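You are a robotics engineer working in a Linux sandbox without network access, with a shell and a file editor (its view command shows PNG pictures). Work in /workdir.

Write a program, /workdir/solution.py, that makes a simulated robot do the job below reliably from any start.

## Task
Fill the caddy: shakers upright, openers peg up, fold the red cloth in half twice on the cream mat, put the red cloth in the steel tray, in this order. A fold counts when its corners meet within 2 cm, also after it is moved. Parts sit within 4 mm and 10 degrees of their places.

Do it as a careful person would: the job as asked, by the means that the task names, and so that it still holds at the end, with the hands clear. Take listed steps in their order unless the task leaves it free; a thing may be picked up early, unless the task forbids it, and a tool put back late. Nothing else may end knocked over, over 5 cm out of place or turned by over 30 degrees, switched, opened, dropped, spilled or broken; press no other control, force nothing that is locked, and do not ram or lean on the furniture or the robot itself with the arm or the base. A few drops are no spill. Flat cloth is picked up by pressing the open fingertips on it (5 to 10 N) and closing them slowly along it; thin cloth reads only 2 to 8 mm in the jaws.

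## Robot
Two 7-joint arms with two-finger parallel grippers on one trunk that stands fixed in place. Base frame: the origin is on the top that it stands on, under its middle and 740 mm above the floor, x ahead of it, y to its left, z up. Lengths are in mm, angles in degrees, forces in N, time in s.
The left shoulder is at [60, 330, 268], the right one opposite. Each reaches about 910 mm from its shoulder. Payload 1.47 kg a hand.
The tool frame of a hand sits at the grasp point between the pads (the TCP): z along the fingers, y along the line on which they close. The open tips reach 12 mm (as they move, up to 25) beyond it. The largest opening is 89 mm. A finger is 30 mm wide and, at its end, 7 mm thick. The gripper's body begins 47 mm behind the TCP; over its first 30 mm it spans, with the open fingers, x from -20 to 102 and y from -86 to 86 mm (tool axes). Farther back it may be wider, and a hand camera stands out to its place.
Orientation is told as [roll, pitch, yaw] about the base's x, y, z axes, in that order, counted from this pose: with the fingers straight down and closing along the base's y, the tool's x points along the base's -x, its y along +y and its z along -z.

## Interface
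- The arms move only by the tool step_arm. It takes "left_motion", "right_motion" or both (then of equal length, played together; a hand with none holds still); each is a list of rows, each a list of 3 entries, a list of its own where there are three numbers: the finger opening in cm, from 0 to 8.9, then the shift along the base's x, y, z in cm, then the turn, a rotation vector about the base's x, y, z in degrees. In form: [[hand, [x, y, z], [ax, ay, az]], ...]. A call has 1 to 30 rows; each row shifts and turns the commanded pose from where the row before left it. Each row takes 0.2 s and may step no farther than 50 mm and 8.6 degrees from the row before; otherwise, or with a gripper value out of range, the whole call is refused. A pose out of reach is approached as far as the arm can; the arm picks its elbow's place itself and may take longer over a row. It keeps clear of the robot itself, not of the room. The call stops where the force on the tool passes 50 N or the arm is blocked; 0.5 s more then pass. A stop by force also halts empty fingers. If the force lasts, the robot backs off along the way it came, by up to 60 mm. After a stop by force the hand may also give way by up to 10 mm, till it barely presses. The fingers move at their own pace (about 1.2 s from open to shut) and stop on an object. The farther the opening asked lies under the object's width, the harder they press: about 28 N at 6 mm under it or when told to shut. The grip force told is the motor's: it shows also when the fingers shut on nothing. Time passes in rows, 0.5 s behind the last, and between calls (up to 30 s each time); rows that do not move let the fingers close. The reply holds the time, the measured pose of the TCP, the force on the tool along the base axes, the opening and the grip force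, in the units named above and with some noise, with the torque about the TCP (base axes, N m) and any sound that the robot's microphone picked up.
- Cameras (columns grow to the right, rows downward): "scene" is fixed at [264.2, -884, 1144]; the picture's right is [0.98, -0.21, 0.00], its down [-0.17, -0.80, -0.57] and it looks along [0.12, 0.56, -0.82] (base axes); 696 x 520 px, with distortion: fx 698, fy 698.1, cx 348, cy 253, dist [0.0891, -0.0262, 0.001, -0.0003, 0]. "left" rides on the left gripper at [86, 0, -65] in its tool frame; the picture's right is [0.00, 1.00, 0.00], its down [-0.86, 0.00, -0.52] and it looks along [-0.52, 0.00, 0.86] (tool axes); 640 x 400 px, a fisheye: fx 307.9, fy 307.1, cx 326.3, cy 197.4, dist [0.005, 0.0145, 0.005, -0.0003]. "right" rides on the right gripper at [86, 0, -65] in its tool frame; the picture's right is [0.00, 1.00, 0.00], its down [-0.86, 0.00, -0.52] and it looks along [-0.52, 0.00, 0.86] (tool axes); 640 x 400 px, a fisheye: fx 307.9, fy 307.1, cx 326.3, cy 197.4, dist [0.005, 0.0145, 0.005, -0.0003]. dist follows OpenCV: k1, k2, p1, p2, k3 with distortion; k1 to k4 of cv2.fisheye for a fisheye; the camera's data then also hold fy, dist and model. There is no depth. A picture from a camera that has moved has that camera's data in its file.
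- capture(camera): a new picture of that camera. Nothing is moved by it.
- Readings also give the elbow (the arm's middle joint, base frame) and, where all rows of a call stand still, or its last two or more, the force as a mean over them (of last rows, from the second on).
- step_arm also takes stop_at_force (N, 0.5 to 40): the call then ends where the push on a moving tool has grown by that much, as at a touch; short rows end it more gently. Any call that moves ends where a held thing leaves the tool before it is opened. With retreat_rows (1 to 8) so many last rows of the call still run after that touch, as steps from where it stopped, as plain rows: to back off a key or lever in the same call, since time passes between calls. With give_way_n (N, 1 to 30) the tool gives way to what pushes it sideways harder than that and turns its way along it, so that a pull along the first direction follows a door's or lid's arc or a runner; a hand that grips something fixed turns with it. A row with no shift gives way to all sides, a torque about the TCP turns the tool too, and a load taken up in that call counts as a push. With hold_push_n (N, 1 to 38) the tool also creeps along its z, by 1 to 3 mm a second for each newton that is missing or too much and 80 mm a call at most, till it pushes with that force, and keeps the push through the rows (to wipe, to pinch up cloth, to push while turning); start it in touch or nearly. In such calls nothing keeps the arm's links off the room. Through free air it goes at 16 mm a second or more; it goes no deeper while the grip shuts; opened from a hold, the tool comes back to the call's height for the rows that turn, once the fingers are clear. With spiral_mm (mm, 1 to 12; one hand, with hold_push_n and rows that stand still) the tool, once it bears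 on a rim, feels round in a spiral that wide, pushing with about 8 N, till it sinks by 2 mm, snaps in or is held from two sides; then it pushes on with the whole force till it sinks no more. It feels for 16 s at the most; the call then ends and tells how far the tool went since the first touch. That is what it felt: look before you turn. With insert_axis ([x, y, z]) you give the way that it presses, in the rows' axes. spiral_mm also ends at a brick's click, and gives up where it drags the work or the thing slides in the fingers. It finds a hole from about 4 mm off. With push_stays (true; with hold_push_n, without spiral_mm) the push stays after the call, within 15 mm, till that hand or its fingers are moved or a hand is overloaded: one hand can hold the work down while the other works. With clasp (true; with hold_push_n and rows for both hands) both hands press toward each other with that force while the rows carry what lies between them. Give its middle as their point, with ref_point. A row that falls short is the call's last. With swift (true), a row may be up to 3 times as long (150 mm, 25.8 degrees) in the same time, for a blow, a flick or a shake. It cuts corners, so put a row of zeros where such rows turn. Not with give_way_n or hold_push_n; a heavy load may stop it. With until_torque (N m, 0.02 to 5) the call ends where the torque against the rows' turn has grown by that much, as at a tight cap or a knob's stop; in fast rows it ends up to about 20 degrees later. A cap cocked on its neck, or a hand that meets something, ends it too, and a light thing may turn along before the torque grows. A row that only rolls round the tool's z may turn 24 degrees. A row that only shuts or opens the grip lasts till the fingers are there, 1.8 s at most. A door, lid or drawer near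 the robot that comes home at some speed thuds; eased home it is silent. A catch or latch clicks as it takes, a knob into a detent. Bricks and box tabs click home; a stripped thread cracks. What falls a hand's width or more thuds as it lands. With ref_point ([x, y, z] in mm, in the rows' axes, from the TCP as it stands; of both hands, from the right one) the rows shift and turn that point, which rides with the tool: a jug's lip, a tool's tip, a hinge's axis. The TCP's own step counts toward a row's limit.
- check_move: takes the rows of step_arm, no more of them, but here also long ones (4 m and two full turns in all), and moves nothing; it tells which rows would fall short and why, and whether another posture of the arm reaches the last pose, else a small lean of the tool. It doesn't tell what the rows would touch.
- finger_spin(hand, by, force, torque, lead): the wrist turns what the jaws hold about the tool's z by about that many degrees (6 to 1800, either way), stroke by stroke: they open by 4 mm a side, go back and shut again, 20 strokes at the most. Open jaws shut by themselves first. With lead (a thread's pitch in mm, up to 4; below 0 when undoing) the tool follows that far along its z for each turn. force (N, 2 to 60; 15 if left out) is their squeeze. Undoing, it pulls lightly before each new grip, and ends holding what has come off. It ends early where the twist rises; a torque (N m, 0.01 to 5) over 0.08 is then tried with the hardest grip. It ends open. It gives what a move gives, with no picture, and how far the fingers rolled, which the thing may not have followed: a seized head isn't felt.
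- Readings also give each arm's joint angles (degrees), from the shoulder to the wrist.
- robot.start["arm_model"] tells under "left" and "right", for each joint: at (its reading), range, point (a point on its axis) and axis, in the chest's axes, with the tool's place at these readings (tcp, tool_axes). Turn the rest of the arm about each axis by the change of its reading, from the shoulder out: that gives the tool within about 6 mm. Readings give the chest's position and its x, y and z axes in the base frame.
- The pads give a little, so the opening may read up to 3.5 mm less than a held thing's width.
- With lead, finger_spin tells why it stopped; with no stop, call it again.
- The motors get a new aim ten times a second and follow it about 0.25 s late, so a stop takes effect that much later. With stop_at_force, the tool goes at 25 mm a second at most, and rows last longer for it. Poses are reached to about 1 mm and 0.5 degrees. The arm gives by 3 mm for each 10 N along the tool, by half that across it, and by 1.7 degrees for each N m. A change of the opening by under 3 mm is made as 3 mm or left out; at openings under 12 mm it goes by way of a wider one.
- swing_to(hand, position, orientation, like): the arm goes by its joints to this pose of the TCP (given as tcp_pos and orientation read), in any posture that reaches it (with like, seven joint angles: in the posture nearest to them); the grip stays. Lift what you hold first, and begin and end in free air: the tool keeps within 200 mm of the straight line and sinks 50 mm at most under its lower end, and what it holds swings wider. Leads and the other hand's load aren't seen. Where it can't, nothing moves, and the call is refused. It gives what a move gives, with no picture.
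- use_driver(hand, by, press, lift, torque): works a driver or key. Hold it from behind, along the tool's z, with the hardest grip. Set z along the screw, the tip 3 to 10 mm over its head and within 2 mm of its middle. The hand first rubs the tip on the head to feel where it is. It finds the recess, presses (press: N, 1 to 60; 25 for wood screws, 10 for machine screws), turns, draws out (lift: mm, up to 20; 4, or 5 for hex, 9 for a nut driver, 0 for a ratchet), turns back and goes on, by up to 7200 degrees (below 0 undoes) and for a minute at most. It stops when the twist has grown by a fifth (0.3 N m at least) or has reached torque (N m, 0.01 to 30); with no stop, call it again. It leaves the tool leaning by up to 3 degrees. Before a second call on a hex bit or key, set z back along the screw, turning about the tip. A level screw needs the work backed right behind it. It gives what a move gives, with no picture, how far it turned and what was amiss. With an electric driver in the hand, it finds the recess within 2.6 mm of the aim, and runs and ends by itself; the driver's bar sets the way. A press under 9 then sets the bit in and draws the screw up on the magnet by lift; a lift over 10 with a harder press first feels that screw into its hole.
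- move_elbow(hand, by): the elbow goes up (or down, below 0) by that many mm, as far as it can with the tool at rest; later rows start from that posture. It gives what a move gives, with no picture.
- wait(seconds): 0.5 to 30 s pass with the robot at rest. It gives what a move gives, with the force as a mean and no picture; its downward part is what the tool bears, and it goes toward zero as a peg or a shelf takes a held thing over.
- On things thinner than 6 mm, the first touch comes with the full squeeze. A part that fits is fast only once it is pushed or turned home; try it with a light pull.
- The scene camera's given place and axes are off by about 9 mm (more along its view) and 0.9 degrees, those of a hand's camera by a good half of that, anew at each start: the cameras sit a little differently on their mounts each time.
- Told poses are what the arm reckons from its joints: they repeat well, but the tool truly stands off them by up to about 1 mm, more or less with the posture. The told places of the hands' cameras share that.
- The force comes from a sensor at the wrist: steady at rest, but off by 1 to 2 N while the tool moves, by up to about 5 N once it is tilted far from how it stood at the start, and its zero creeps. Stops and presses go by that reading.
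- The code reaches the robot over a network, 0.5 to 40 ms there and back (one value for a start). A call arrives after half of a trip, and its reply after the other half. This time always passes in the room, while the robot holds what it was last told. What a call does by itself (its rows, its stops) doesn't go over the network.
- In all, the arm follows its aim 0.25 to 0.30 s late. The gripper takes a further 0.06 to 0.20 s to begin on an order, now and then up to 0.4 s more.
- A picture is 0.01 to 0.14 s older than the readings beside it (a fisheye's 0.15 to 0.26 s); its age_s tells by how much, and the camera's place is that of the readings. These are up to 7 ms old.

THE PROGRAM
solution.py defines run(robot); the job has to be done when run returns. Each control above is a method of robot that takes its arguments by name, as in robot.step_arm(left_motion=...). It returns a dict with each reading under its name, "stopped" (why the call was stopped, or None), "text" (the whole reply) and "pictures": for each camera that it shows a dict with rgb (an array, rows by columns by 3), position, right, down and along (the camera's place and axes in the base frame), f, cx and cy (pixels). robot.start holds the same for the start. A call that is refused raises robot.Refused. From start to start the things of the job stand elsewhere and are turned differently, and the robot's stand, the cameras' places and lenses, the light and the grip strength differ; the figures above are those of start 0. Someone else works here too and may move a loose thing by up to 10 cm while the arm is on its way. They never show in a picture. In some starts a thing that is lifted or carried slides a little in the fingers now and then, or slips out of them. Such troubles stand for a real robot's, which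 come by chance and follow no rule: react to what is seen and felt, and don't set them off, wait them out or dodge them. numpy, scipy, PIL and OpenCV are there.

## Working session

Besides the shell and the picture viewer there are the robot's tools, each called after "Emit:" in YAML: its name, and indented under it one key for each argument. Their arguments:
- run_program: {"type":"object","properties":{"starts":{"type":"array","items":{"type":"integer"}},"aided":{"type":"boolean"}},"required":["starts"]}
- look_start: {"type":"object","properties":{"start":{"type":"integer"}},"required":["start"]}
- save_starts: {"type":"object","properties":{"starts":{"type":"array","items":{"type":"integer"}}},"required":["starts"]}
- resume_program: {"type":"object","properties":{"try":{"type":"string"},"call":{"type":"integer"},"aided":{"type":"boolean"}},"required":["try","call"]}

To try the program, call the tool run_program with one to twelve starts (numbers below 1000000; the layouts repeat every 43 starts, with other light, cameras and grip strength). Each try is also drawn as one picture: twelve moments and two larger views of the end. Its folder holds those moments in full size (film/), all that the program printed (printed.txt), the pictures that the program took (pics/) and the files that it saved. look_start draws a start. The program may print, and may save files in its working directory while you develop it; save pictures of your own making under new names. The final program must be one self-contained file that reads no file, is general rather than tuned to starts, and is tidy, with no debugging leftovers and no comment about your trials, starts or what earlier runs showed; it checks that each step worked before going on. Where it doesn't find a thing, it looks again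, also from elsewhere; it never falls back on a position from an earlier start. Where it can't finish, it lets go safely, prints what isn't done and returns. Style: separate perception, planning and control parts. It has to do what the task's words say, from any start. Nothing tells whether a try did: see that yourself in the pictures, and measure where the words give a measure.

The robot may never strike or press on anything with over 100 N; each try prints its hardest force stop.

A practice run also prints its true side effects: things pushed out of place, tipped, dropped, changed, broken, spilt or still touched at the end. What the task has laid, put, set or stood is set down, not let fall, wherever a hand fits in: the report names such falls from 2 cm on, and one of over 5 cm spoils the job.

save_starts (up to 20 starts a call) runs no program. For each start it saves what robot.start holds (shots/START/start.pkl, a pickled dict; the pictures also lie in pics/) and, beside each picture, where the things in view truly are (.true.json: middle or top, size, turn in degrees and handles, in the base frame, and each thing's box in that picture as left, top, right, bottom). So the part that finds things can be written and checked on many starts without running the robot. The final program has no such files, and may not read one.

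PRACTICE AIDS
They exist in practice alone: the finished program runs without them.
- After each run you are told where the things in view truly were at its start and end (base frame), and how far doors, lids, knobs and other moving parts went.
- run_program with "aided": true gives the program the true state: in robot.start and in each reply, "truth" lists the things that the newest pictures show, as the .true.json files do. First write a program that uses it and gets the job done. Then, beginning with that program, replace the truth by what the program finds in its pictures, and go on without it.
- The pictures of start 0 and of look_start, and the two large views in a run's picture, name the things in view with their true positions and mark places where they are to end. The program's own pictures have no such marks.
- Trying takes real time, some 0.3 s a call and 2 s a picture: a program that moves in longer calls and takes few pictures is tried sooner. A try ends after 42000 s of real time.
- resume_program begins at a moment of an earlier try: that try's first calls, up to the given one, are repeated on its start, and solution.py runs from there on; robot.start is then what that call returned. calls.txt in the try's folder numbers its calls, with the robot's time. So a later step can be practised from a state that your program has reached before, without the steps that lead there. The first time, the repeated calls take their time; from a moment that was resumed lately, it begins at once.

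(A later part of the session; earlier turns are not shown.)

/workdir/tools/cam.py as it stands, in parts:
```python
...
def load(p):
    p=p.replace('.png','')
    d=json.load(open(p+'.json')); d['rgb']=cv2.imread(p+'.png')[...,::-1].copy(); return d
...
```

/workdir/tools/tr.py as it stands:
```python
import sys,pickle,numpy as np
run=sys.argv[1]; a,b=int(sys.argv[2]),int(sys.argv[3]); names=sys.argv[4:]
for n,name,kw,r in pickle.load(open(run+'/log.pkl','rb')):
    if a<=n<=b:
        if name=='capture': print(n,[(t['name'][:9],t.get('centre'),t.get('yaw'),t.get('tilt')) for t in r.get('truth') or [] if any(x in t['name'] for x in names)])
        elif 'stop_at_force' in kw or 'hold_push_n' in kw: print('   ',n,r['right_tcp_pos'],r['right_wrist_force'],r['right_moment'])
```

Emit:
run_program:
  starts: [4,5,10,23,31,34,22,29,41,14,30,20]
  aided: true

```text
start 4: the program ran to its end; ended at 369 s after 199 calls; force stops 0; side effects: none; picture: runs/012_start4/film.png
truly, at the start (base frame, mm): stall caddy middle [479.0, -384.0, 16.0], turned 43.0 degrees; salt shaker middle [402.0, -335.0, 37.0], turned 124.0 degrees; peg opener middle [371.0, -293.0, 9.0], turned -46.0 degrees; mint shaker middle [524.0, -204.0, 37.0], turned -132.0 degrees; peg opener middle [462.0, -198.0, 9.0], turned -44.0 degrees; spice shaker middle [288.0, -362.0, 37.0], turned -140.0 degrees; red cloth middle [354.0, -28.0, 5.0], its own corners [[110.0, -61.0, 5.0], [309.0, -262.0, 6.0], [586.0, 3.0, 5.0], [388.0, 204.0, 5.0]], 100% lying open; cream mat top [353.0, -29.0, 4.0], turned -45.0 degrees; tray top [697.0, -90.0, 4.0], turned 45.0 degrees; steel tray middle [697.0, -90.0, 10.0], turned 45.0 degrees
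truly, at the end (base frame, mm): stall caddy middle [479.0, -384.0, 16.0], turned 43.0 degrees; salt shaker middle [406.0, -451.0, 43.0], turned 106.0 degrees; peg opener middle [371.0, -293.0, 9.0], turned -46.0 degrees; mint shaker middle [477.0, -385.0, 43.0], turned -139.0 degrees; peg opener middle [462.0, -198.0, 9.0], turned -44.0 degrees; spice shaker middle [314.0, -424.0, 23.0], turned -159.0 degrees; red cloth middle [354.0, -28.0, 5.0], its own corners [[110.0, -61.0, 5.0], [309.0, -262.0, 6.0], [586.0, 3.0, 5.0], [388.0, 204.0, 5.0]], 100% lying open; cream mat top [353.0, -29.0, 4.0], turned -45.0 degrees; tray top [697.0, -90.0, 4.0], turned 45.0 degrees
! Looking again, because a move was stopped: stopped in row 5 (right hand): the held thing left the tool; the commanded pose is now the measured one.
! Looking again, because a move was stopped: stopped in row 5 (right hand): the held thing left the tool; the commanded pose is now the measured one.
! Looking again, because a move was stopped: stopped in row 6 (right hand): the held thing left the tool; the commanded pose is now the measured one.
! Looking again, because the spice shaker is not w

start 5: the program ran to its end; ended at 220 s after 112 calls; force stops 0; side effects: none; picture: runs/012_start5/film.png
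truly, at the start (base frame, mm): stall caddy middle [278.0, -395.0, 16.0], turned 0.0 degrees; salt shaker middle [130.0, -250.0, 37.0], turned 118.0 degrees; peg opener middle [213.0, -218.0, 9.0], turned -86.0 degrees; mint shaker middle [313.0, -308.0, 37.0], turned -99.0 degrees; peg opener middle [383.0, -227.0, 9.0], turned -86.0 degrees; spice shaker middle [376.0, -291.0, 37.0], turned -57.0 degrees; red cloth middle [387.0, -27.0, 5.0], its own corners [[194.0, 124.0, 5.0], [189.0, -159.0, 6.0], [572.0, -171.0, 5.0], [577.0, 111.0, 5.0]], 100% lying open; cream mat top [379.0, -20.0, 4.0], turned -90.0 degrees; tray top [586.0, -312.0, 4.0], turned 1.0 degrees; steel tray middle [586.0, -312.0, 10.0], turned 1.0 degrees
truly, at the end (base frame, mm): stall caddy middle [279.0, -395.0, 16.0], turned 0.0 degrees; salt shaker middle [179.0, -393.0, 43.0], turned 58.0 degrees; peg opener middle [325.0, -394.0, 47.0], turned 22.0 degrees; mint shaker middle [275.0, -395.0, 43.0], turned -110.0 degrees; peg opener middle [230.0, -395.0, 47.0], turned 22.0 degrees; spice shaker middle [376.0, -395.0, 43.0], turned -58.0 degrees; red cloth middle [387.0, -27.0, 5.0], its own corners [[194.0, 124.0, 5.0], [189.0, -159.0, 6.0], [572.0, -171.0, 5.0], [577.0, 111.0, 5.0]], 100% lying open; cream mat top [379.0, -20.0, 4.0], turned -90.0 degrees; tray top [586.0, -312.0, 4.0], turned 1.0 degrees; steel tray middle [586.0, -312.0, 10.0], turned 1.0 degrees
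! Looking again, because there is no clear way for the opener.
Done caddy 220.4

start 10: the program ran to its end; ended at 265 s after 125 calls; force stops 0; side effects: none; picture: runs/012_start10/film.png
truly, at the start (base frame, mm): stall caddy middle [515.0, -387.0, 16.0], turned 51.0 degrees; salt shaker middle [370.0, -387.0, 37.0], turned 104.0 degrees; peg opener middle [398.0, -297.0, 9.0], turned -40.0 degrees; mint shaker middle [439.0, -331.0, 37.0], turned -22.0 degrees; peg opener middle [462.0, -198.0, 9.0], turned -44.0 degrees; spice shaker middle [518.0, -229.0, 37.0], turned -24.0 degrees; red cloth middle [366.0, -27.0, 5.0], its own corners [[123.0, -52.0, 5.0], [315.0, -259.0, 6.0], [599.0, -3.0, 5.0], [407.0, 204.0, 5.0]], 100% lying open; cream mat top [353.0, -29.0, 4.0], turned -45.0 degrees; tray top [714.0, -100.0, 4.0], turned 46.0 degrees; steel tray middle [714.0, -100.0, 10.0], turned 46.0 degrees
truly, at the end (base frame, mm): stall caddy middle [514.0, -387.0, 16.0], turned 54.0 degrees; salt shaker middle [455.0, -467.0, 43.0], turned 107.0 degrees; peg opener middle [483.0, -428.0, 47.0], turned -107.0 degrees; mint shaker middle [512.0, -390.0, 43.0], turned -18.0 degrees; peg opener middle [540.0, -351.0, 47.0], turned 112.0 degrees; spice shaker middle [573.0, -309.0, 43.0], turned -20.0 degrees; red cloth middle [366.0, -27.0, 5.0], its own corners [[123.0, -52.0, 5.0], [315.0, -259.0, 6.0], [599.0, -3.0, 5.0], [407.0, 204.0, 5.0]], 100% lying open; cream mat top [353.0, -29.0, 4.0], turned -45.0 degrees; tray top [714.0, -100.0, 4.0], turned 46.0 degrees; steel tray middle [714.0, -100.0, 10.0], turned 46.0 degrees
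! Looking again, because a move was stopped: stopped in row 4 (right hand): the held thing left the tool; the commanded pose is now the measured one.
! rim 1 [ 1.1 -0.2 23. ]
! Looking again, because a move was stopped: stopped in row 8 (right hand): the held thing left the tool; the commanded pose is now the measured one.
Done caddy 264.6

start 23: the program ran to its end; ended at 400 s after 126 calls; force stops 0; side effects: none; picture: runs/012_start23/film.png
truly, at the start (base frame, mm): stall caddy middle [326.0, -426.0, 16.0], turned -125.0 degrees; salt shaker middle [386.0, -224.0, 37.0], turned -179.0 degrees; peg opener middle [308.0, -266.0, 9.0], turned -45.0 degrees; mint shaker middle [516.0, -197.0, 37.0], turned 107.0 degrees; peg opener middle [392.0, -137.0, 9.0], turned -42.0 degrees; spice shaker middle [440.0, -181.0, 37.0], turned -36.0 degrees; red cloth middle [301.0, 47.0, 5.0], its own corners [[59.0, 8.0, 5.0], [263.0, -188.0, 6.0], [532.0, 84.0, 5.0], [329.0, 280.0, 5.0]], 100% lying open; cream mat top [282.0, 42.0, 4.0], turned -45.0 degrees; tray top [620.0, -51.0, 4.0], turned 45.0 degrees; steel tray middle [620.0, -51.0, 10.0], turned 45.0 degrees
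truly, at the end (base frame, mm): stall caddy middle [326.0, -426.0, 16.0], turned -125.0 degrees; salt shaker middle [386.0, -224.0, 37.0], turned -179.0 degrees; peg opener middle [308.0, -266.0, 9.0], turned -45.0 degrees; mint shaker middle [516.0, -197.0, 37.0], turned 107.0 degrees; peg opener middle [392.0, -137.0, 9.0], turned -42.0 degrees; spice shaker middle [437.0, -251.0, 23.0], turned -5.0 degrees; red cloth middle [301.0, 47.0, 5.0], its own corners [[59.0, 8.0, 5.0], [263.0, -188.0, 6.0], [532.0, 84.0, 5.0], [329.0, 280.0, 5.0]], 100% lying open; cream mat top [282.0, 42.0, 4.0], turned -45.0 degrees; tray top [620.0, -51.0, 4.0], turned 45.0 degrees
! Looking again, because the spice shaker is not between the fingers.
! Looking again, because the hand cannot get at the spice shaker.
! Looking again, because the spice shaker is not where it was.
! Looking again, because the spice shaker is not where it was.
! Looking again, because the hand cannot get at the spice shaker.
! Looking again, because the spice shaker is not where it was.
! Looking again, because the hand cannot get at the spice shaker.
! Looking again, because the hand cannot ge

start 31: the program ran to its end; ended at 222 s after 108 calls; force stops 0; side effects: none; picture: runs/012_start31/film.png
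truly, at the start (base frame, mm): stall caddy middle [339.0, -325.0, 16.0], turned 0.0 degrees; salt shaker middle [258.0, -244.0, 37.0], turned -84.0 degrees; peg opener middle [343.0, -259.0, 9.0], turned -91.0 degrees; mint shaker middle [158.0, -207.0, 37.0], turned -11.0 degrees; peg opener middle [386.0, -171.0, 9.0], turned -84.0 degrees; spice shaker middle [436.0, -231.0, 37.0], turned -78.0 degrees; red cloth middle [414.0, 28.0, 5.0], its own corners [[219.0, 176.0, 5.0], [218.0, -107.0, 6.0], [601.0, -114.0, 5.0], [602.0, 169.0, 5.0]], 100% lying open; cream mat top [429.0, 30.0, 4.0], turned -90.0 degrees; tray top [629.0, -266.0, 4.0], turned -3.0 degrees; steel tray middle [629.0, -266.0, 10.0], turned -3.0 degrees
truly, at the end (base frame, mm): stall caddy middle [341.0, -326.0, 16.0], turned 0.0 degrees; salt shaker middle [241.0, -327.0, 43.0], turned -103.0 degrees; peg opener middle [386.0, -328.0, 47.0], turned -67.0 degrees; mint shaker middle [339.0, -327.0, 43.0], turned -56.0 degrees; peg opener middle [291.0, -328.0, 47.0], turned 23.0 degrees; spice shaker middle [439.0, -327.0, 43.0], turned -78.0 degrees; red cloth middle [414.0, 28.0, 5.0], its own corners [[219.0, 176.0, 5.0], [218.0, -107.0, 6.0], [601.0, -114.0, 5.0], [602.0, 169.0, 5.0]], 100% lying open; cream mat top [429.0, 30.0, 4.0], turned -90.0 degrees; tray top [629.0, -266.0, 4.0], turned -3.0 degrees; steel tray middle [629.0, -266.0, 10.0], turned -3.0 degrees
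! Looking again, because the fingers met something on the way to the opener.
Done caddy 221.5

start 34: the program ran to its end; ended at 217 s after 90 calls; force stops 0; side effects: none; picture: runs/012_start34/film.png
truly, at the start (base frame, mm): stall caddy middle [398.0, -430.0, 16.0], turned -122.0 degrees; salt shaker middle [347.0, -341.0, 37.0], turned -36.0 degrees; peg opener middle [312.0, -287.0, 9.0], turned -41.0 degrees; mint shaker middle [232.0, -403.0, 37.0], turned 137.0 degrees; peg opener middle [418.0, -184.0, 9.0], turned -45.0 degrees; spice shaker middle [401.0, -279.0, 37.0], turned -34.0 degrees; red cloth middle [285.0, -38.0, 5.0], its own corners [[41.0, -63.0, 5.0], [234.0, -270.0, 6.0], [518.0, -13.0, 5.0], [326.0, 194.0, 5.0]], 100% lying open; cream mat top [282.0, -29.0, 4.0], turned -45.0 degrees; tray top [642.0, -95.0, 4.0], turned 48.0 degrees; steel tray middle [642.0, -95.0, 10.0], turned 48.0 degrees
truly, at the end (base frame, mm): stall caddy middle [391.0, -435.0, 16.0], turned -122.0 degrees; salt shaker middle [445.0, -352.0, 43.0], turned -38.0 degrees; peg opener middle [418.0, -394.0, 47.0], turned 79.0 degrees; mint shaker middle [394.0, -435.0, 43.0], turned 144.0 degrees; peg opener middle [369.0, -475.0, 47.0], turned 80.0 degrees; spice shaker middle [340.0, -520.0, 43.0], turned -38.0 degrees; red cloth middle [285.0, -38.0, 5.0], its own corners [[41.0, -63.0, 5.0], [234.0, -270.0, 6.0], [518.0, -13.0, 5.0], [326.0, 194.0, 5.0]], 100% lying open; cream mat top [282.0, -29.0, 4.0], turned -45.0 degrees; tray top [642.0, -95.0, 4.0], turned 48.0 degrees
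! rim 3 [ 0.1  0.5 21.1]
! rim 1 [ 0.9  0.1 20.7]
Done caddy 217.2

start 22: the program ran to its end; ended at 285 s after 143 calls; force stops 0; side effects: none; picture: runs/012_start22/film.png
truly, at the start (base frame, mm): stall caddy middle [293.0, -438.0, 16.0], turned -171.0 degrees; salt shaker middle [312.0, -320.0, 37.0], turned -100.0 degrees; peg opener middle [250.0, -263.0, 9.0], turned -92.0 degrees; mint shaker middle [205.0, -329.0, 37.0], turned 113.0 degrees; peg opener middle [394.0, -271.0, 9.0], turned -86.0 degrees; spice shaker middle [410.0, -333.0, 37.0], turned -110.0 degrees; red cloth middle [424.0, -65.0, 5.0], its own corners [[224.0, 76.0, 5.0], [233.0, -206.0, 6.0], [615.0, -200.0, 5.0], [607.0, 82.0, 5.0]], 100% lying open; cream mat top [429.0, -70.0, 4.0], turned -90.0 degrees; tray top [616.0, -355.0, 4.0], turned 0.0 degrees
truly, at the end (base frame, mm): stall caddy middle [293.0, -438.0, 16.0], turned -171.0 degrees; salt shaker middle [393.0, -423.0, 43.0], turned -113.0 degrees; peg opener middle [250.0, -446.0, 47.0], turned 32.0 degrees; mint shaker middle [296.0, -438.0, 43.0], turned 113.0 degrees; peg opener middle [342.0, -429.0, 47.0], turned 32.0 degrees; spice shaker middle [197.0, -455.0, 43.0], turned -151.0 degrees; red cloth middle [424.0, -65.0, 5.0], its own corners [[224.0, 76.0, 5.0], [233.0, -206.0, 6.0], [615.0, -200.0, 5.0], [607.0, 82.0, 5.0]], 100% lying open; cream mat top [429.0, -70.0, 4.0], turned -90.0 degrees; tray top [616.0, -355.0, 4.0], turned 0.0 degrees; steel tray middle [616.0, -355.0, 10.0], turned 0.0 degrees
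! Looking again, because a move was stopped: stopped in row 5 (right hand): the held thing left the tool; the commanded pose is now the measured one.
! Looking again, because the salt shaker is not where it was.
! Looking again, because there is no clear way for the opener.
Done caddy 285.4

start 29: the program ran to its end; ended at 175 s after 85 calls; force stops 0; side effects: none; picture: runs/012_start29/film.png
truly, at the start (base frame, mm): stall caddy middle [307.0, -428.0, 16.0], turned 179.0 degrees; salt shaker middle [186.0, -348.0, 37.0], turned 63.0 degrees; peg opener middle [239.0, -272.0, 9.0], turned -101.0 degrees; mint shaker middle [325.0, -332.0, 37.0], turned 68.0 degrees; peg opener middle [370.0, -273.0, 9.0], turned -92.0 degrees; spice shaker middle [402.0, -336.0, 37.0], turned 138.0 degrees; red cloth middle [444.0, -81.0, 5.0], its own corners [[250.0, 68.0, 5.0], [247.0, -214.0, 6.0], [630.0, -224.0, 5.0], [633.0, 58.0, 5.0]], 100% lying open; cream mat top [429.0, -70.0, 4.0], turned -90.0 degrees; tray top [610.0, -357.0, 4.0], turned 5.0 degrees
truly, at the end (base frame, mm): stall caddy middle [307.0, -428.0, 16.0], turned 179.0 degrees; salt shaker middle [407.0, -430.0, 43.0], turned 23.0 degrees; peg opener middle [263.0, -430.0, 47.0], turned 21.0 degrees; mint shaker middle [311.0, -429.0, 43.0], turned 47.0 degrees; peg opener middle [357.0, -431.0, 47.0], turned 23.0 degrees; spice shaker middle [210.0, -428.0, 43.0], turned 108.0 degrees; red cloth middle [444.0, -81.0, 5.0], its own corners [[250.0, 68.0, 5.0], [247.0, -214.0, 6.0], [630.0, -224.0, 5.0], [633.0, 58.0, 5.0]], 100% lying open; cream mat top [429.0, -70.0, 4.0], turned -90.0 degrees; tray top [610.0, -357.0, 4.0], turned 5.0 degrees; steel tray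 middle [610.0, -357.0, 10.0], turned 5.0 degrees
Done caddy 175.5

start 41: the program ran to its end; ended at 175 s after 88 calls; force stops 0; side effects: none; picture: runs/012_start41/film.png
truly, at the start (base frame, mm): stall caddy middle [315.0, -441.0, 16.0], turned -4.0 degrees; salt shaker middle [214.0, -357.0, 37.0], turned 23.0 degrees; peg opener middle [262.0, -269.0, 9.0], turned -92.0 degrees; mint shaker middle [178.0, -256.0, 37.0], turned 86.0 degrees; peg opener middle [387.0, -267.0, 9.0], turned -89.0 degrees; spice shaker middle [322.0, -332.0, 37.0], turned 50.0 degrees; red cloth middle [430.0, -70.0, 5.0], its own corners [[235.0, 79.0, 5.0], [233.0, -204.0, 6.0], [616.0, -213.0, 5.0], [619.0, 70.0, 5.0]], 100% lying open; cream mat top [429.0, -70.0, 4.0], turned -90.0 degrees; tray top [629.0, -357.0, 4.0], turned 0.0 degrees
truly, at the end (base frame, mm): stall caddy middle [315.0, -440.0, 16.0], turned -4.0 degrees; salt shaker middle [216.0, -432.0, 43.0], turned 20.0 degrees; peg opener middle [265.0, -435.0, 47.0], turned 18.0 degrees; mint shaker middle [311.0, -440.0, 43.0], turned 32.0 degrees; peg opener middle [358.0, -444.0, 47.0], turned 18.0 degrees; spice shaker middle [414.0, -448.0, 43.0], turned 36.0 degrees; red cloth middle [430.0, -70.0, 5.0], its own corners [[235.0, 79.0, 5.0], [233.0, -204.0, 6.0], [616.0, -213.0, 5.0], [619.0, 70.0, 5.0]], 100% lying open; cream mat top [429.0, -70.0, 4.0], turned -90.0 degrees; tray top [629.0, -357.0, 4.0], turned 0.0 degrees; steel tray middle [629.0, -357.0, 10.0], turned 0.0 degrees
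Done caddy 175.3

start 14: the program ran to its end; ended at 11 s after 2 calls; force stops 0; side effects: none; picture: runs/012_start14/film.png
truly, at the start (base frame, mm): stall caddy middle [275.0, -341.0, 16.0], turned -4.0 degrees; salt shaker middle [131.0, -183.0, 37.0], turned 93.0 degrees; peg opener middle [237.0, -190.0, 9.0], turned -88.0 degrees; mint shaker middle [123.0, -12.0, 37.0], turned -44.0 degrees; peg opener middle [357.0, -197.0, 9.0], turned -112.0 degrees; spice shaker middle [231.0, -244.0, 37.0], turned 91.0 degrees; red cloth middle [380.0, 30.0, 5.0], its own corners [[185.0, 179.0, 5.0], [183.0, -104.0, 6.0], [566.0, -113.0, 5.0], [569.0, 170.0, 5.0]], 100% lying open; cream mat top [379.0, 30.0, 4.0], turned -90.0 degrees; tray top [588.0, -276.0, 4.0], turned 0.0 degrees; steel tray middle [588.0, -276.0, 10.0], turned 0.0 degrees
truly, at the end (base frame, mm): stall caddy middle [275.0, -341.0, 16.0], turned -4.0 degrees; peg opener middle [237.0, -190.0, 9.0], turned -88.0 degrees; peg opener middle [357.0, -197.0, 9.0], turned -112.0 degrees; spice shaker middle [231.0, -244.0, 37.0], turned 91.0 degrees; red cloth middle [380.0, 30.0, 5.0], its own corners [[185.0, 179.0, 5.0], [183.0, -104.0, 6.0], [566.0, -113.0, 5.0], [569.0, 170.0, 5.0]], 100% lying open; cream mat top [379.0, 30.0, 4.0], turned -90.0 degrees; tray top [588.0, -276.0, 4.0], turned 0.0 degrees; steel tray middle [588.0, -276.0, 10.0], turned 0.0 degrees
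!! <run_path>.Failure: the right hand has no clear way

start 30: the program ran to its end; ended at 609 s after 265 calls; force stops 0; side effects: none; picture: runs/012_start30/film.png
truly, at the start (base frame, mm): stall caddy middle [347.0, -318.0, 16.0], turned 1.0 degrees; salt shaker middle [154.0, -177.0, 37.0], turned 41.0 degrees; peg opener middle [273.0, -243.0, 9.0], turned -86.0 degrees; mint shaker middle [180.0, -328.0, 37.0], turned -4.0 degrees; peg opener middle [345.0, -197.0, 9.0], turned -91.0 degrees; spice shaker middle [444.0, -235.0, 37.0], turned -106.0 degrees; red cloth middle [417.0, 32.0, 5.0], its own corners [[223.0, 182.0, 5.0], [219.0, -100.0, 6.0], [602.0, -112.0, 5.0], [606.0, 171.0, 5.0]], 100% lying open; cream mat top [429.0, 30.0, 4.0], turned -90.0 degrees; tray top [629.0, -267.0, 4.0], turned -1.0 degrees; steel tray middle [629.0, -267.0, 10.0], turned -1.0 degrees
truly, at the end (base frame, mm): stall caddy middle [348.0, -337.0, 16.0], turned -4.0 degrees; salt shaker middle [247.0, -328.0, 43.0], turned -12.0 degrees; peg opener middle [391.0, -310.0, 41.0], turned 178.0 degrees; mint shaker middle [345.0, -336.0, 43.0], turned 3.0 degrees; peg opener middle [296.0, -335.0, 47.0], turned -161.0 degrees; spice shaker middle [445.0, -344.0, 43.0], turned -111.0 degrees; red cloth middle [417.0, 32.0, 5.0], its own corners [[223.0, 182.0, 5.0], [219.0, -100.0, 6.0], [602.0, -112.0, 5.0], [606.0, 171.0, 5.0]], 100% lying open; cream mat top [429.0, 30.0, 4.0], turned -90.0 degrees; tray top [629.0, -267.0, 4.0], turned -1.0 degrees; steel tray middle [629.0, -267.0, 10.0], turned -1.0 degrees
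! rim 3 [-0.3  0.1 23.9]
! A part is not in its hole: looking for it.
! Looking again, because the opener was not found.
! Looking again, because the opener was not found.
! Looking again, because the opener was not found.
! Looking again, because the opener was not found.
! A part is not in its hole: looking for it.
! A part is not in its hole: looking for it.
! A part is not in its hole: looking for it.
! Looking again, because the opener was not found.
! Looking again, because the opener was

start 20: the program ran to its end; ended at 317 s after 161 calls; force stops 0; side effects: none; picture: runs/012_start20/film.png
truly, at the start (base frame, mm): stall caddy middle [558.0, -348.0, 16.0], turned 47.0 degrees; salt shaker middle [270.0, -331.0, 37.0], turned -89.0 degrees; peg opener middle [500.0, -265.0, 9.0], turned -78.0 degrees; mint shaker middle [406.0, -349.0, 37.0], turned 142.0 degrees; peg opener middle [465.0, -201.0, 9.0], turned -41.0 degrees; spice shaker middle [361.0, -430.0, 37.0], turned -103.0 degrees; red cloth middle [357.0, -35.0, 5.0], its own corners [[113.0, -60.0, 5.0], [304.0, -267.0, 6.0], [589.0, -12.0, 5.0], [398.0, 196.0, 5.0]], 100% lying open; cream mat top [353.0, -29.0, 4.0], turned -45.0 degrees; tray top [712.0, -100.0, 4.0], turned 44.0 degrees; steel tray middle [712.0, -100.0, 10.0], turned 44.0 degrees
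truly, at the end (base frame, mm): stall caddy middle [558.0, -348.0, 16.0], turned 47.0 degrees; salt shaker middle [221.0, -355.0, 18.0], turned -64.0 degrees; peg opener middle [500.0, -265.0, 9.0], turned -78.0 degrees; mint shaker middle [406.0, -349.0, 37.0], turned 142.0 degrees; peg opener middle [465.0, -201.0, 9.0], turned -41.0 degrees; spice shaker middle [361.0, -430.0, 37.0], turned -103.0 degrees; red cloth middle [357.0, -35.0, 5.0], its own corners [[113.0, -60.0, 5.0], [304.0, -267.0, 6.0], [589.0, -12.0, 5.0], [398.0, 196.0, 5.0]], 100% lying open; cream mat top [353.0, -29.0, 4.0], turned -45.0 degrees; tray top [712.0, -100.0, 4.0], turned 44.0 degrees
! Looking again, because a move was stopped: stopped in row 5 (right hand): the held thing left the tool; the commanded pose is now the measured one.
! Looking again, because the salt shaker is not where it was.
! Looking again, because the salt shaker is not where it was.
! Looking again, because the salt shaker is not where it was.
! Looking again, because the salt shaker is not where it was.
! Looking again, because the salt shaker is not where it was.
! Looking again, because the salt shaker
```

```bash
cd /workdir; cat > tools/v.sh <<'E'
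#!/bin/bash
# v.sh run from to [width]
sed 's/ j\[[^]]*\]//; s/ ([0-9]*s)//; s/step_arm/s/; s/swing_to {.*}/swing/; s/stop_at_force/saf/; s/stopped in row/row/; s/(right hand): //' runs/$1/out.txt | awk -v a=$2 -v b=$3 '/^#/{n=substr($1,2)+0} n>=a&&n<=b' | cut -c1-${4:-170}
E
chmod +x tools/v.sh; python3 - <<'E'
import pickle,glob,numpy as np
for run in sorted(glob.glob('runs/012_*')):
    L=pickle.load(open(run+'/log.pkl','rb'))
    for i,(n,name,kw,r) in enumerate(L):
        if r.get('stopped') and 'left the tool' in r['stopped']:
            p=[q for q in L[:i] if 'right_tcp_pos' in q[3]][-1][3]
            cum=np.cumsum([x[1] for x in kw['right_motion']],0)[:9]*10
            print(run[5:],n,'w',p['right_width'],'g',p['right_finger_force'],r['stopped'][11:17],'dt',round(r['time']-p['time'],1),'moved',(np.array(r['right_tcp_pos'])-p['right_tcp_pos']).round(),'z rows',cum[:,2].round().astype(int).tolist(),r['text'].split('heard')[1][:20] if 'heard' in r['text'] else '')
E
tools/v.sh 012_start23 14 40; python3 tools/tr.py runs/012_start23 1 30 spice
```

```text
012_start10 62 w 18.0 g 16.3 row 4  dt 1.4 moved [-0. -0. 74.] z rows [21, 42, 63, 84, 105, 127, 127, 127, 127] 
012_start10 96 w 18.5 g 16.2 row 8  dt 2.3 moved [ 69. -24. 129.] z rows [21, 43, 64, 86, 107, 129, 129, 129, 129] : thud
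stopped in ro
012_start20 23 w 36.1 g 22.5 row 5  dt 1.8 moved [16. -6. 98.] z rows [24, 49, 73, 98, 98, 98, 98, 98, 98] 
012_start22 48 w 35.1 g 22.0 row 5  dt 1.4 moved [ 0. -1. 97.] z rows [24, 49, 73, 98, 98, 98, 98, 98, 98] 
012_start4 23 w 36.0 g 19.8 row 5  dt 1.5 moved [-3. -8. 98.] z rows [24, 49, 73, 98, 98, 98, 98, 98, 98] 
012_start4 41 w 36.0 g 19.4 row 5  dt 1.8 moved [ -8. -16.  97.] z rows [24, 49, 73, 98, 98, 98, 98, 98, 98] 
012_start4 85 w 45.6 g 18.9 row 6  dt 1.7 moved [37.  1. 97.] z rows [25, 49, 74, 98, 98, 98, 98, 98, 98] 
#14 capture right
#15 [36.4] s8  r p[279.6, -24.7, 158.0] o[0.1, 16.2, -90.7] F[-0.2, -0.3, 0.2] w88.8 g0.0
#16 [37.6] swing r p[279.5, -24.9, 158.0] o[0.0, 16.2, -90.8] F[-0.1, -0.2, -0.2] w88.8 g0.0
#17 capture right
Room(mat=Placed(middle=array([280.15794604,  40.96812155,   4.        ]), angle=np.float64(45.68508855861464)), wall=Placed(middle=array([537.24330669, 304.27614904,   0.
#18 [58.4] s13  r p[442.0, -178.1, 165.5] o[0.3, -11.9, -160.0] F[-0.2, 0.1, 0.2] w70.1 g0.1
#19 capture right
  seen spice shaker [ 440.  -178.5    0. ] (array([ 442.2, -179.7,    0. ]), 0.0)
#20 [59.9] s3  r p[444.6, -178.0, 107.1] o[0.0, -12.2, -159.9] F[0.4, 0.6, 0.3] w70.1 g0.0
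#21 [62.4] s10 {'saf': 9.0} r p[442.7, -180.0, 61.1] o[-0.4, -11.9, -159.8] F[0.2, -0.1, 0.2] w70.4 g0.6
#22 [64.0] s1  r p[443.9, -179.0, 62.9] o[-0.3, -11.7, -159.8] F[0.2, 0.9, 3.0] w38.4 g0.0
#23 [64.7] s1  r p[442.9, -179.4, 63.9] o[-0.3, -11.8, -159.8] F[0.0, 0.5, 2.6] w38.4 g0.0
#24 [65.8] s1  r p[443.0, -179.3, 63.3] o[-0.3, -11.9, -159.8] F[-0.1, -0.3, 1.1] w55.2 g0.0
#25 [66.7] s2  r p[448.8, -177.5, 87.3] o[-0.3, -11.8, -159.8] F[-0.1, -0.2, -0.1] w55.2 g0.0
#26 [67.8] s3  r p[448.4, -177.6, 165.5] o[-0.3, -11.7, -159.8] F[0.0, 0.0, 0.2] w55.2 g0.0
! Looking again, because the spice shaker is not between the fingers.
#27 [70.2] s9  r p[310.4, -250.3, 318.9] o[-0.3, 31.0, 179.5] F[-0.2, 0.0, 0.0] w55.2 g0.0
#28 capture right
#29 [73.9] s15  r p[300.0, -209.7, 300.3] o[0.2, 30.9, 90.4] F[0.1, 0.0, -0.4] w55.2 g0.1
#30 [75.8] swing r p[299.8, -209.7, 300.3] o[0.1, 31.1, 90.4] F[0.0, 0.2, 0.2] w55.2 g0.1
#31 capture right
#32 [79.6] s9  r p[351.1, -392.1, 201.3] o[0.0, 30.8, 55.5] F[-0.2, 0.3, 0.2] w55.2 g0.1
#33 [80.7] swing r p[351.1, -391.9, 201.2] o[0.0, 30.8, 55.6] F[0.1, 0.3, -0.3] w55.2 g0.0
#34 capture right
  check 0.85 []
! Looking again, because the hand cannot get at the spice shaker.
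#35 [115.0] s19  r p[308.9, -249.8, 319.3] o[0.1, 30.9, 180.0] F[-0.3, -0.2, 0.1] w55.2 g0.1
#36 [116.1] swing r p[308.9, -249.8, 318.9] o[0.2, 30.9, 180.0] F[0.0, -0.3, -0.2] w55.2 g0.1
#37 capture right
#38 [119.8] s15  r p[300.3, -209.5, 300.0] o[-0.1, 31.2, 90.1] F[-0.1, -0.3, -0.1] w55.2 g0.2
#39 [121.5] swing r p[300.1, -209.7, 299.9] o[0.1, 31.2, 90.2] F[0.0, 0.2, 0.2] w55.2 g0.0
#40 capture right
5 [('spice sha', [440.0, -181.0, 37.0], -36.0, 0)]
8 [('spice sha', [440.0, -181.0, 37.0], -36.0, 0)]
11 [('spice sha', [440.0, -181.0, 37.0], -36.0, 0)]
14 [('spice sha', [440.0, -181.0, 37.0], -36.0, 0)]
17 [('spice sha', [440.0, -181.0, 37.0], -36.0, 0)]
19 [('spice sha', [440.0, -181.0, 37.0], -36.0, 0)]
    21 [442.7, -180.0, 61.1] [0.2, -0.1, 0.2] [0.01, 0.03, -0.01]
28 [('spice sha', [437.0, -251.0, 23.0], -5.0, 90)]
```

```bash
cd /workdir; ls; wc -l src/*; cat src/00_head.py src/02_geometry.py src/05_things.py
```

```text
dev
exp
pics
runs
shots
solution.py
src
start0
tools
view
   19 src/00_head.py
   65 src/02_geometry.py
   80 src/05_things.py
  169 src/20_camera.py
  263 src/25_find.py
  218 src/30_arm.py
  187 src/35_plan.py
  112 src/40_rig.py
  113 src/50_scout.py
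  165 src/60_caddy.py
 1391 total
"""Fill the caddy, fold the red cloth twice on the mat and put it in the tray.

Lengths are in mm, angles in degrees, forces in N; places are in the base frame.
"""
import itertools
from dataclasses import dataclass, replace
from functools import cached_property

import cv2
import numpy as np
from scipy import ndimage
from scipy.optimize import least_squares, minimize
from scipy.spatial.transform import Rotation

UP = np.array([0.0, 0.0, 1.0])


class Failure(Exception):
    """A step of the job did not work."""


# ---------------------------------------------------------------- geometry

def heading(angle):
    """Level unit vector at an angle from the base's x."""
    return np.array([np.cos(np.radians(angle)), np.sin(np.radians(angle)), 0.0])


def bearing(vector):
    return np.degrees(np.arctan2(vector[1], vector[0]))


def unit(vector):
    return vector / np.linalg.norm(vector, axis=-1, keepdims=True)


def level(point, z):
    """The point moved to height z."""
    return np.array([point[0], point[1], z], float)


def ring(middle, radius, count):
    return middle + radius * np.array([heading(360 * k / count) for k in range(count)])


def wrap(angle):
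    return (angle + 180.0) % 360.0 - 180.0


@dataclass(frozen=True)
class Pose:
    """A pose of the tool. With a positive tilt the camera's side of the hand is raised."""
    point: np.ndarray
    yaw: float
    tilt: float = 0.0
    roll: float = 0.0

    @property
    def axes(self):
        turn = Rotation.from_euler("xyz", [self.roll, self.tilt, self.yaw], degrees=True)
        return turn.as_matrix() @ np.diag([-1.0, 1.0, -1.0])

    def moved(self, shift):
        return replace(self, point=self.point + shift)

    def at_height(self, z):
        return replace(self, point=level(self.point, z))

    def carrying(self, tool_point, place):
        """The same orientation, with a point of the tool frame at the given place."""
        return replace(self, point=place - self.axes @ tool_point)

    def to_base(self, tool_points):
        return tool_points @ self.axes.T + self.point

    def to_tool(self, points):
        return (points - self.point) @ self.axes

    def towards(self, other, share):
        ends = [(p.point, p.yaw, p.tilt, p.roll) for p in (self, other)]
        return Pose(*(a + share * (b - a) for a, b in zip(*ends)))

    def turn_to(self, other):
        return Rotation.from_matrix(other.axes @ self.axes.T).as_rotvec(degrees=True)


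# ---------------------------------------------------------------- the things of the job

@dataclass(frozen=True)
class Kind:
    """A round part. Its axis runs from its foot to its head: a cap or a peg."""
    name: str
    colour: str
    radius: float
    length: float
    body: float              # length from the foot to the head
    head_radius: float
    head_colour: str


SALT = Kind("salt shaker", "cream", 18.0, 74.0, 62.0, 18.0, "steel")
MINT = Kind("mint shaker", "mint", 14.5, 74.0, 62.0, 14.5, "steel")
SPICE = Kind("spice shaker", "spice", 23.0, 74.0, 62.0, 23.0, "steel")
OPENER = Kind("opener", "orange", 10.0, 82.0, 55.0, 5.5, "orange")

CAP_HOLES_HEIGHT = 75.0      # of the holes in a shaker's cap, over its foot
CADDY_SIZE = (260.0, 66.0)
CADDY_TOP = 32.0
CADDY_FLOOR = 6.0
# Each hole of the caddy: its part, its place along the caddy and its radius.
HOLES = ((SALT, -100.0, 19.2), (OPENER, -50.0, 11.0), (MINT, -3.0, 15.8),
         (OPENER, 44.0, 11.0), (SPICE, 98.0, 24.2))
MAT_SIZE = (440.0, 326.0)
MAT_TOP = 4.0
TRAY_SIZE = (270.0, 210.0)
TRAY_RIM = 20.0
CLOTH_SIZE = (383.0, 283.0)
CLOTH_TOP = 5.5


@dataclass(frozen=True)
class Placed:
    """A level thing: its middle and the direction of its long side."""
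    middle: np.ndarray
    angle: float

    def at(self, along, across=0.0):
        along, across = np.asarray(along)[..., None], np.asarray(across)[..., None]
        return self.middle + along * heading(self.angle) + across * heading(self.angle + 90)

    def local(self, points):
        return (points - self.middle) @ np.array([heading(self.angle), heading(self.angle + 90)]).T


@dataclass(frozen=True)
class Part:
    kind: Kind
    foot: np.ndarray
    axis: np.ndarray

    @property
    def upright(self):
        return self.axis[2] > 0.7

    @property
    def in_caddy(self):
        return self.upright and self.foot[2] > (MAT_TOP + CADDY_FLOOR) / 2

    @property
    def middle(self):
        return self.foot + self.axis * self.kind.length / 2

    def held_in(self, pose):
        """The part in the tool frame, centred by the jaws."""
        return Part(self.kind, pose.to_tool(self.foot) * (1, 0, 1), unit(self.axis @ pose.axes * (1, 0, 1)))

    def carried_by(self, pose):
        """A part of the tool frame in the base frame."""
        return Part(self.kind, pose.to_base(self.foot), pose.axes @ self.axis)


def seated(caddy, hole):
    """The part of a hole, as it is to stand there."""
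    return Part(HOLES[hole][0], level(caddy.at(HOLES[hole][1]), CADDY_FLOOR), UP)
```

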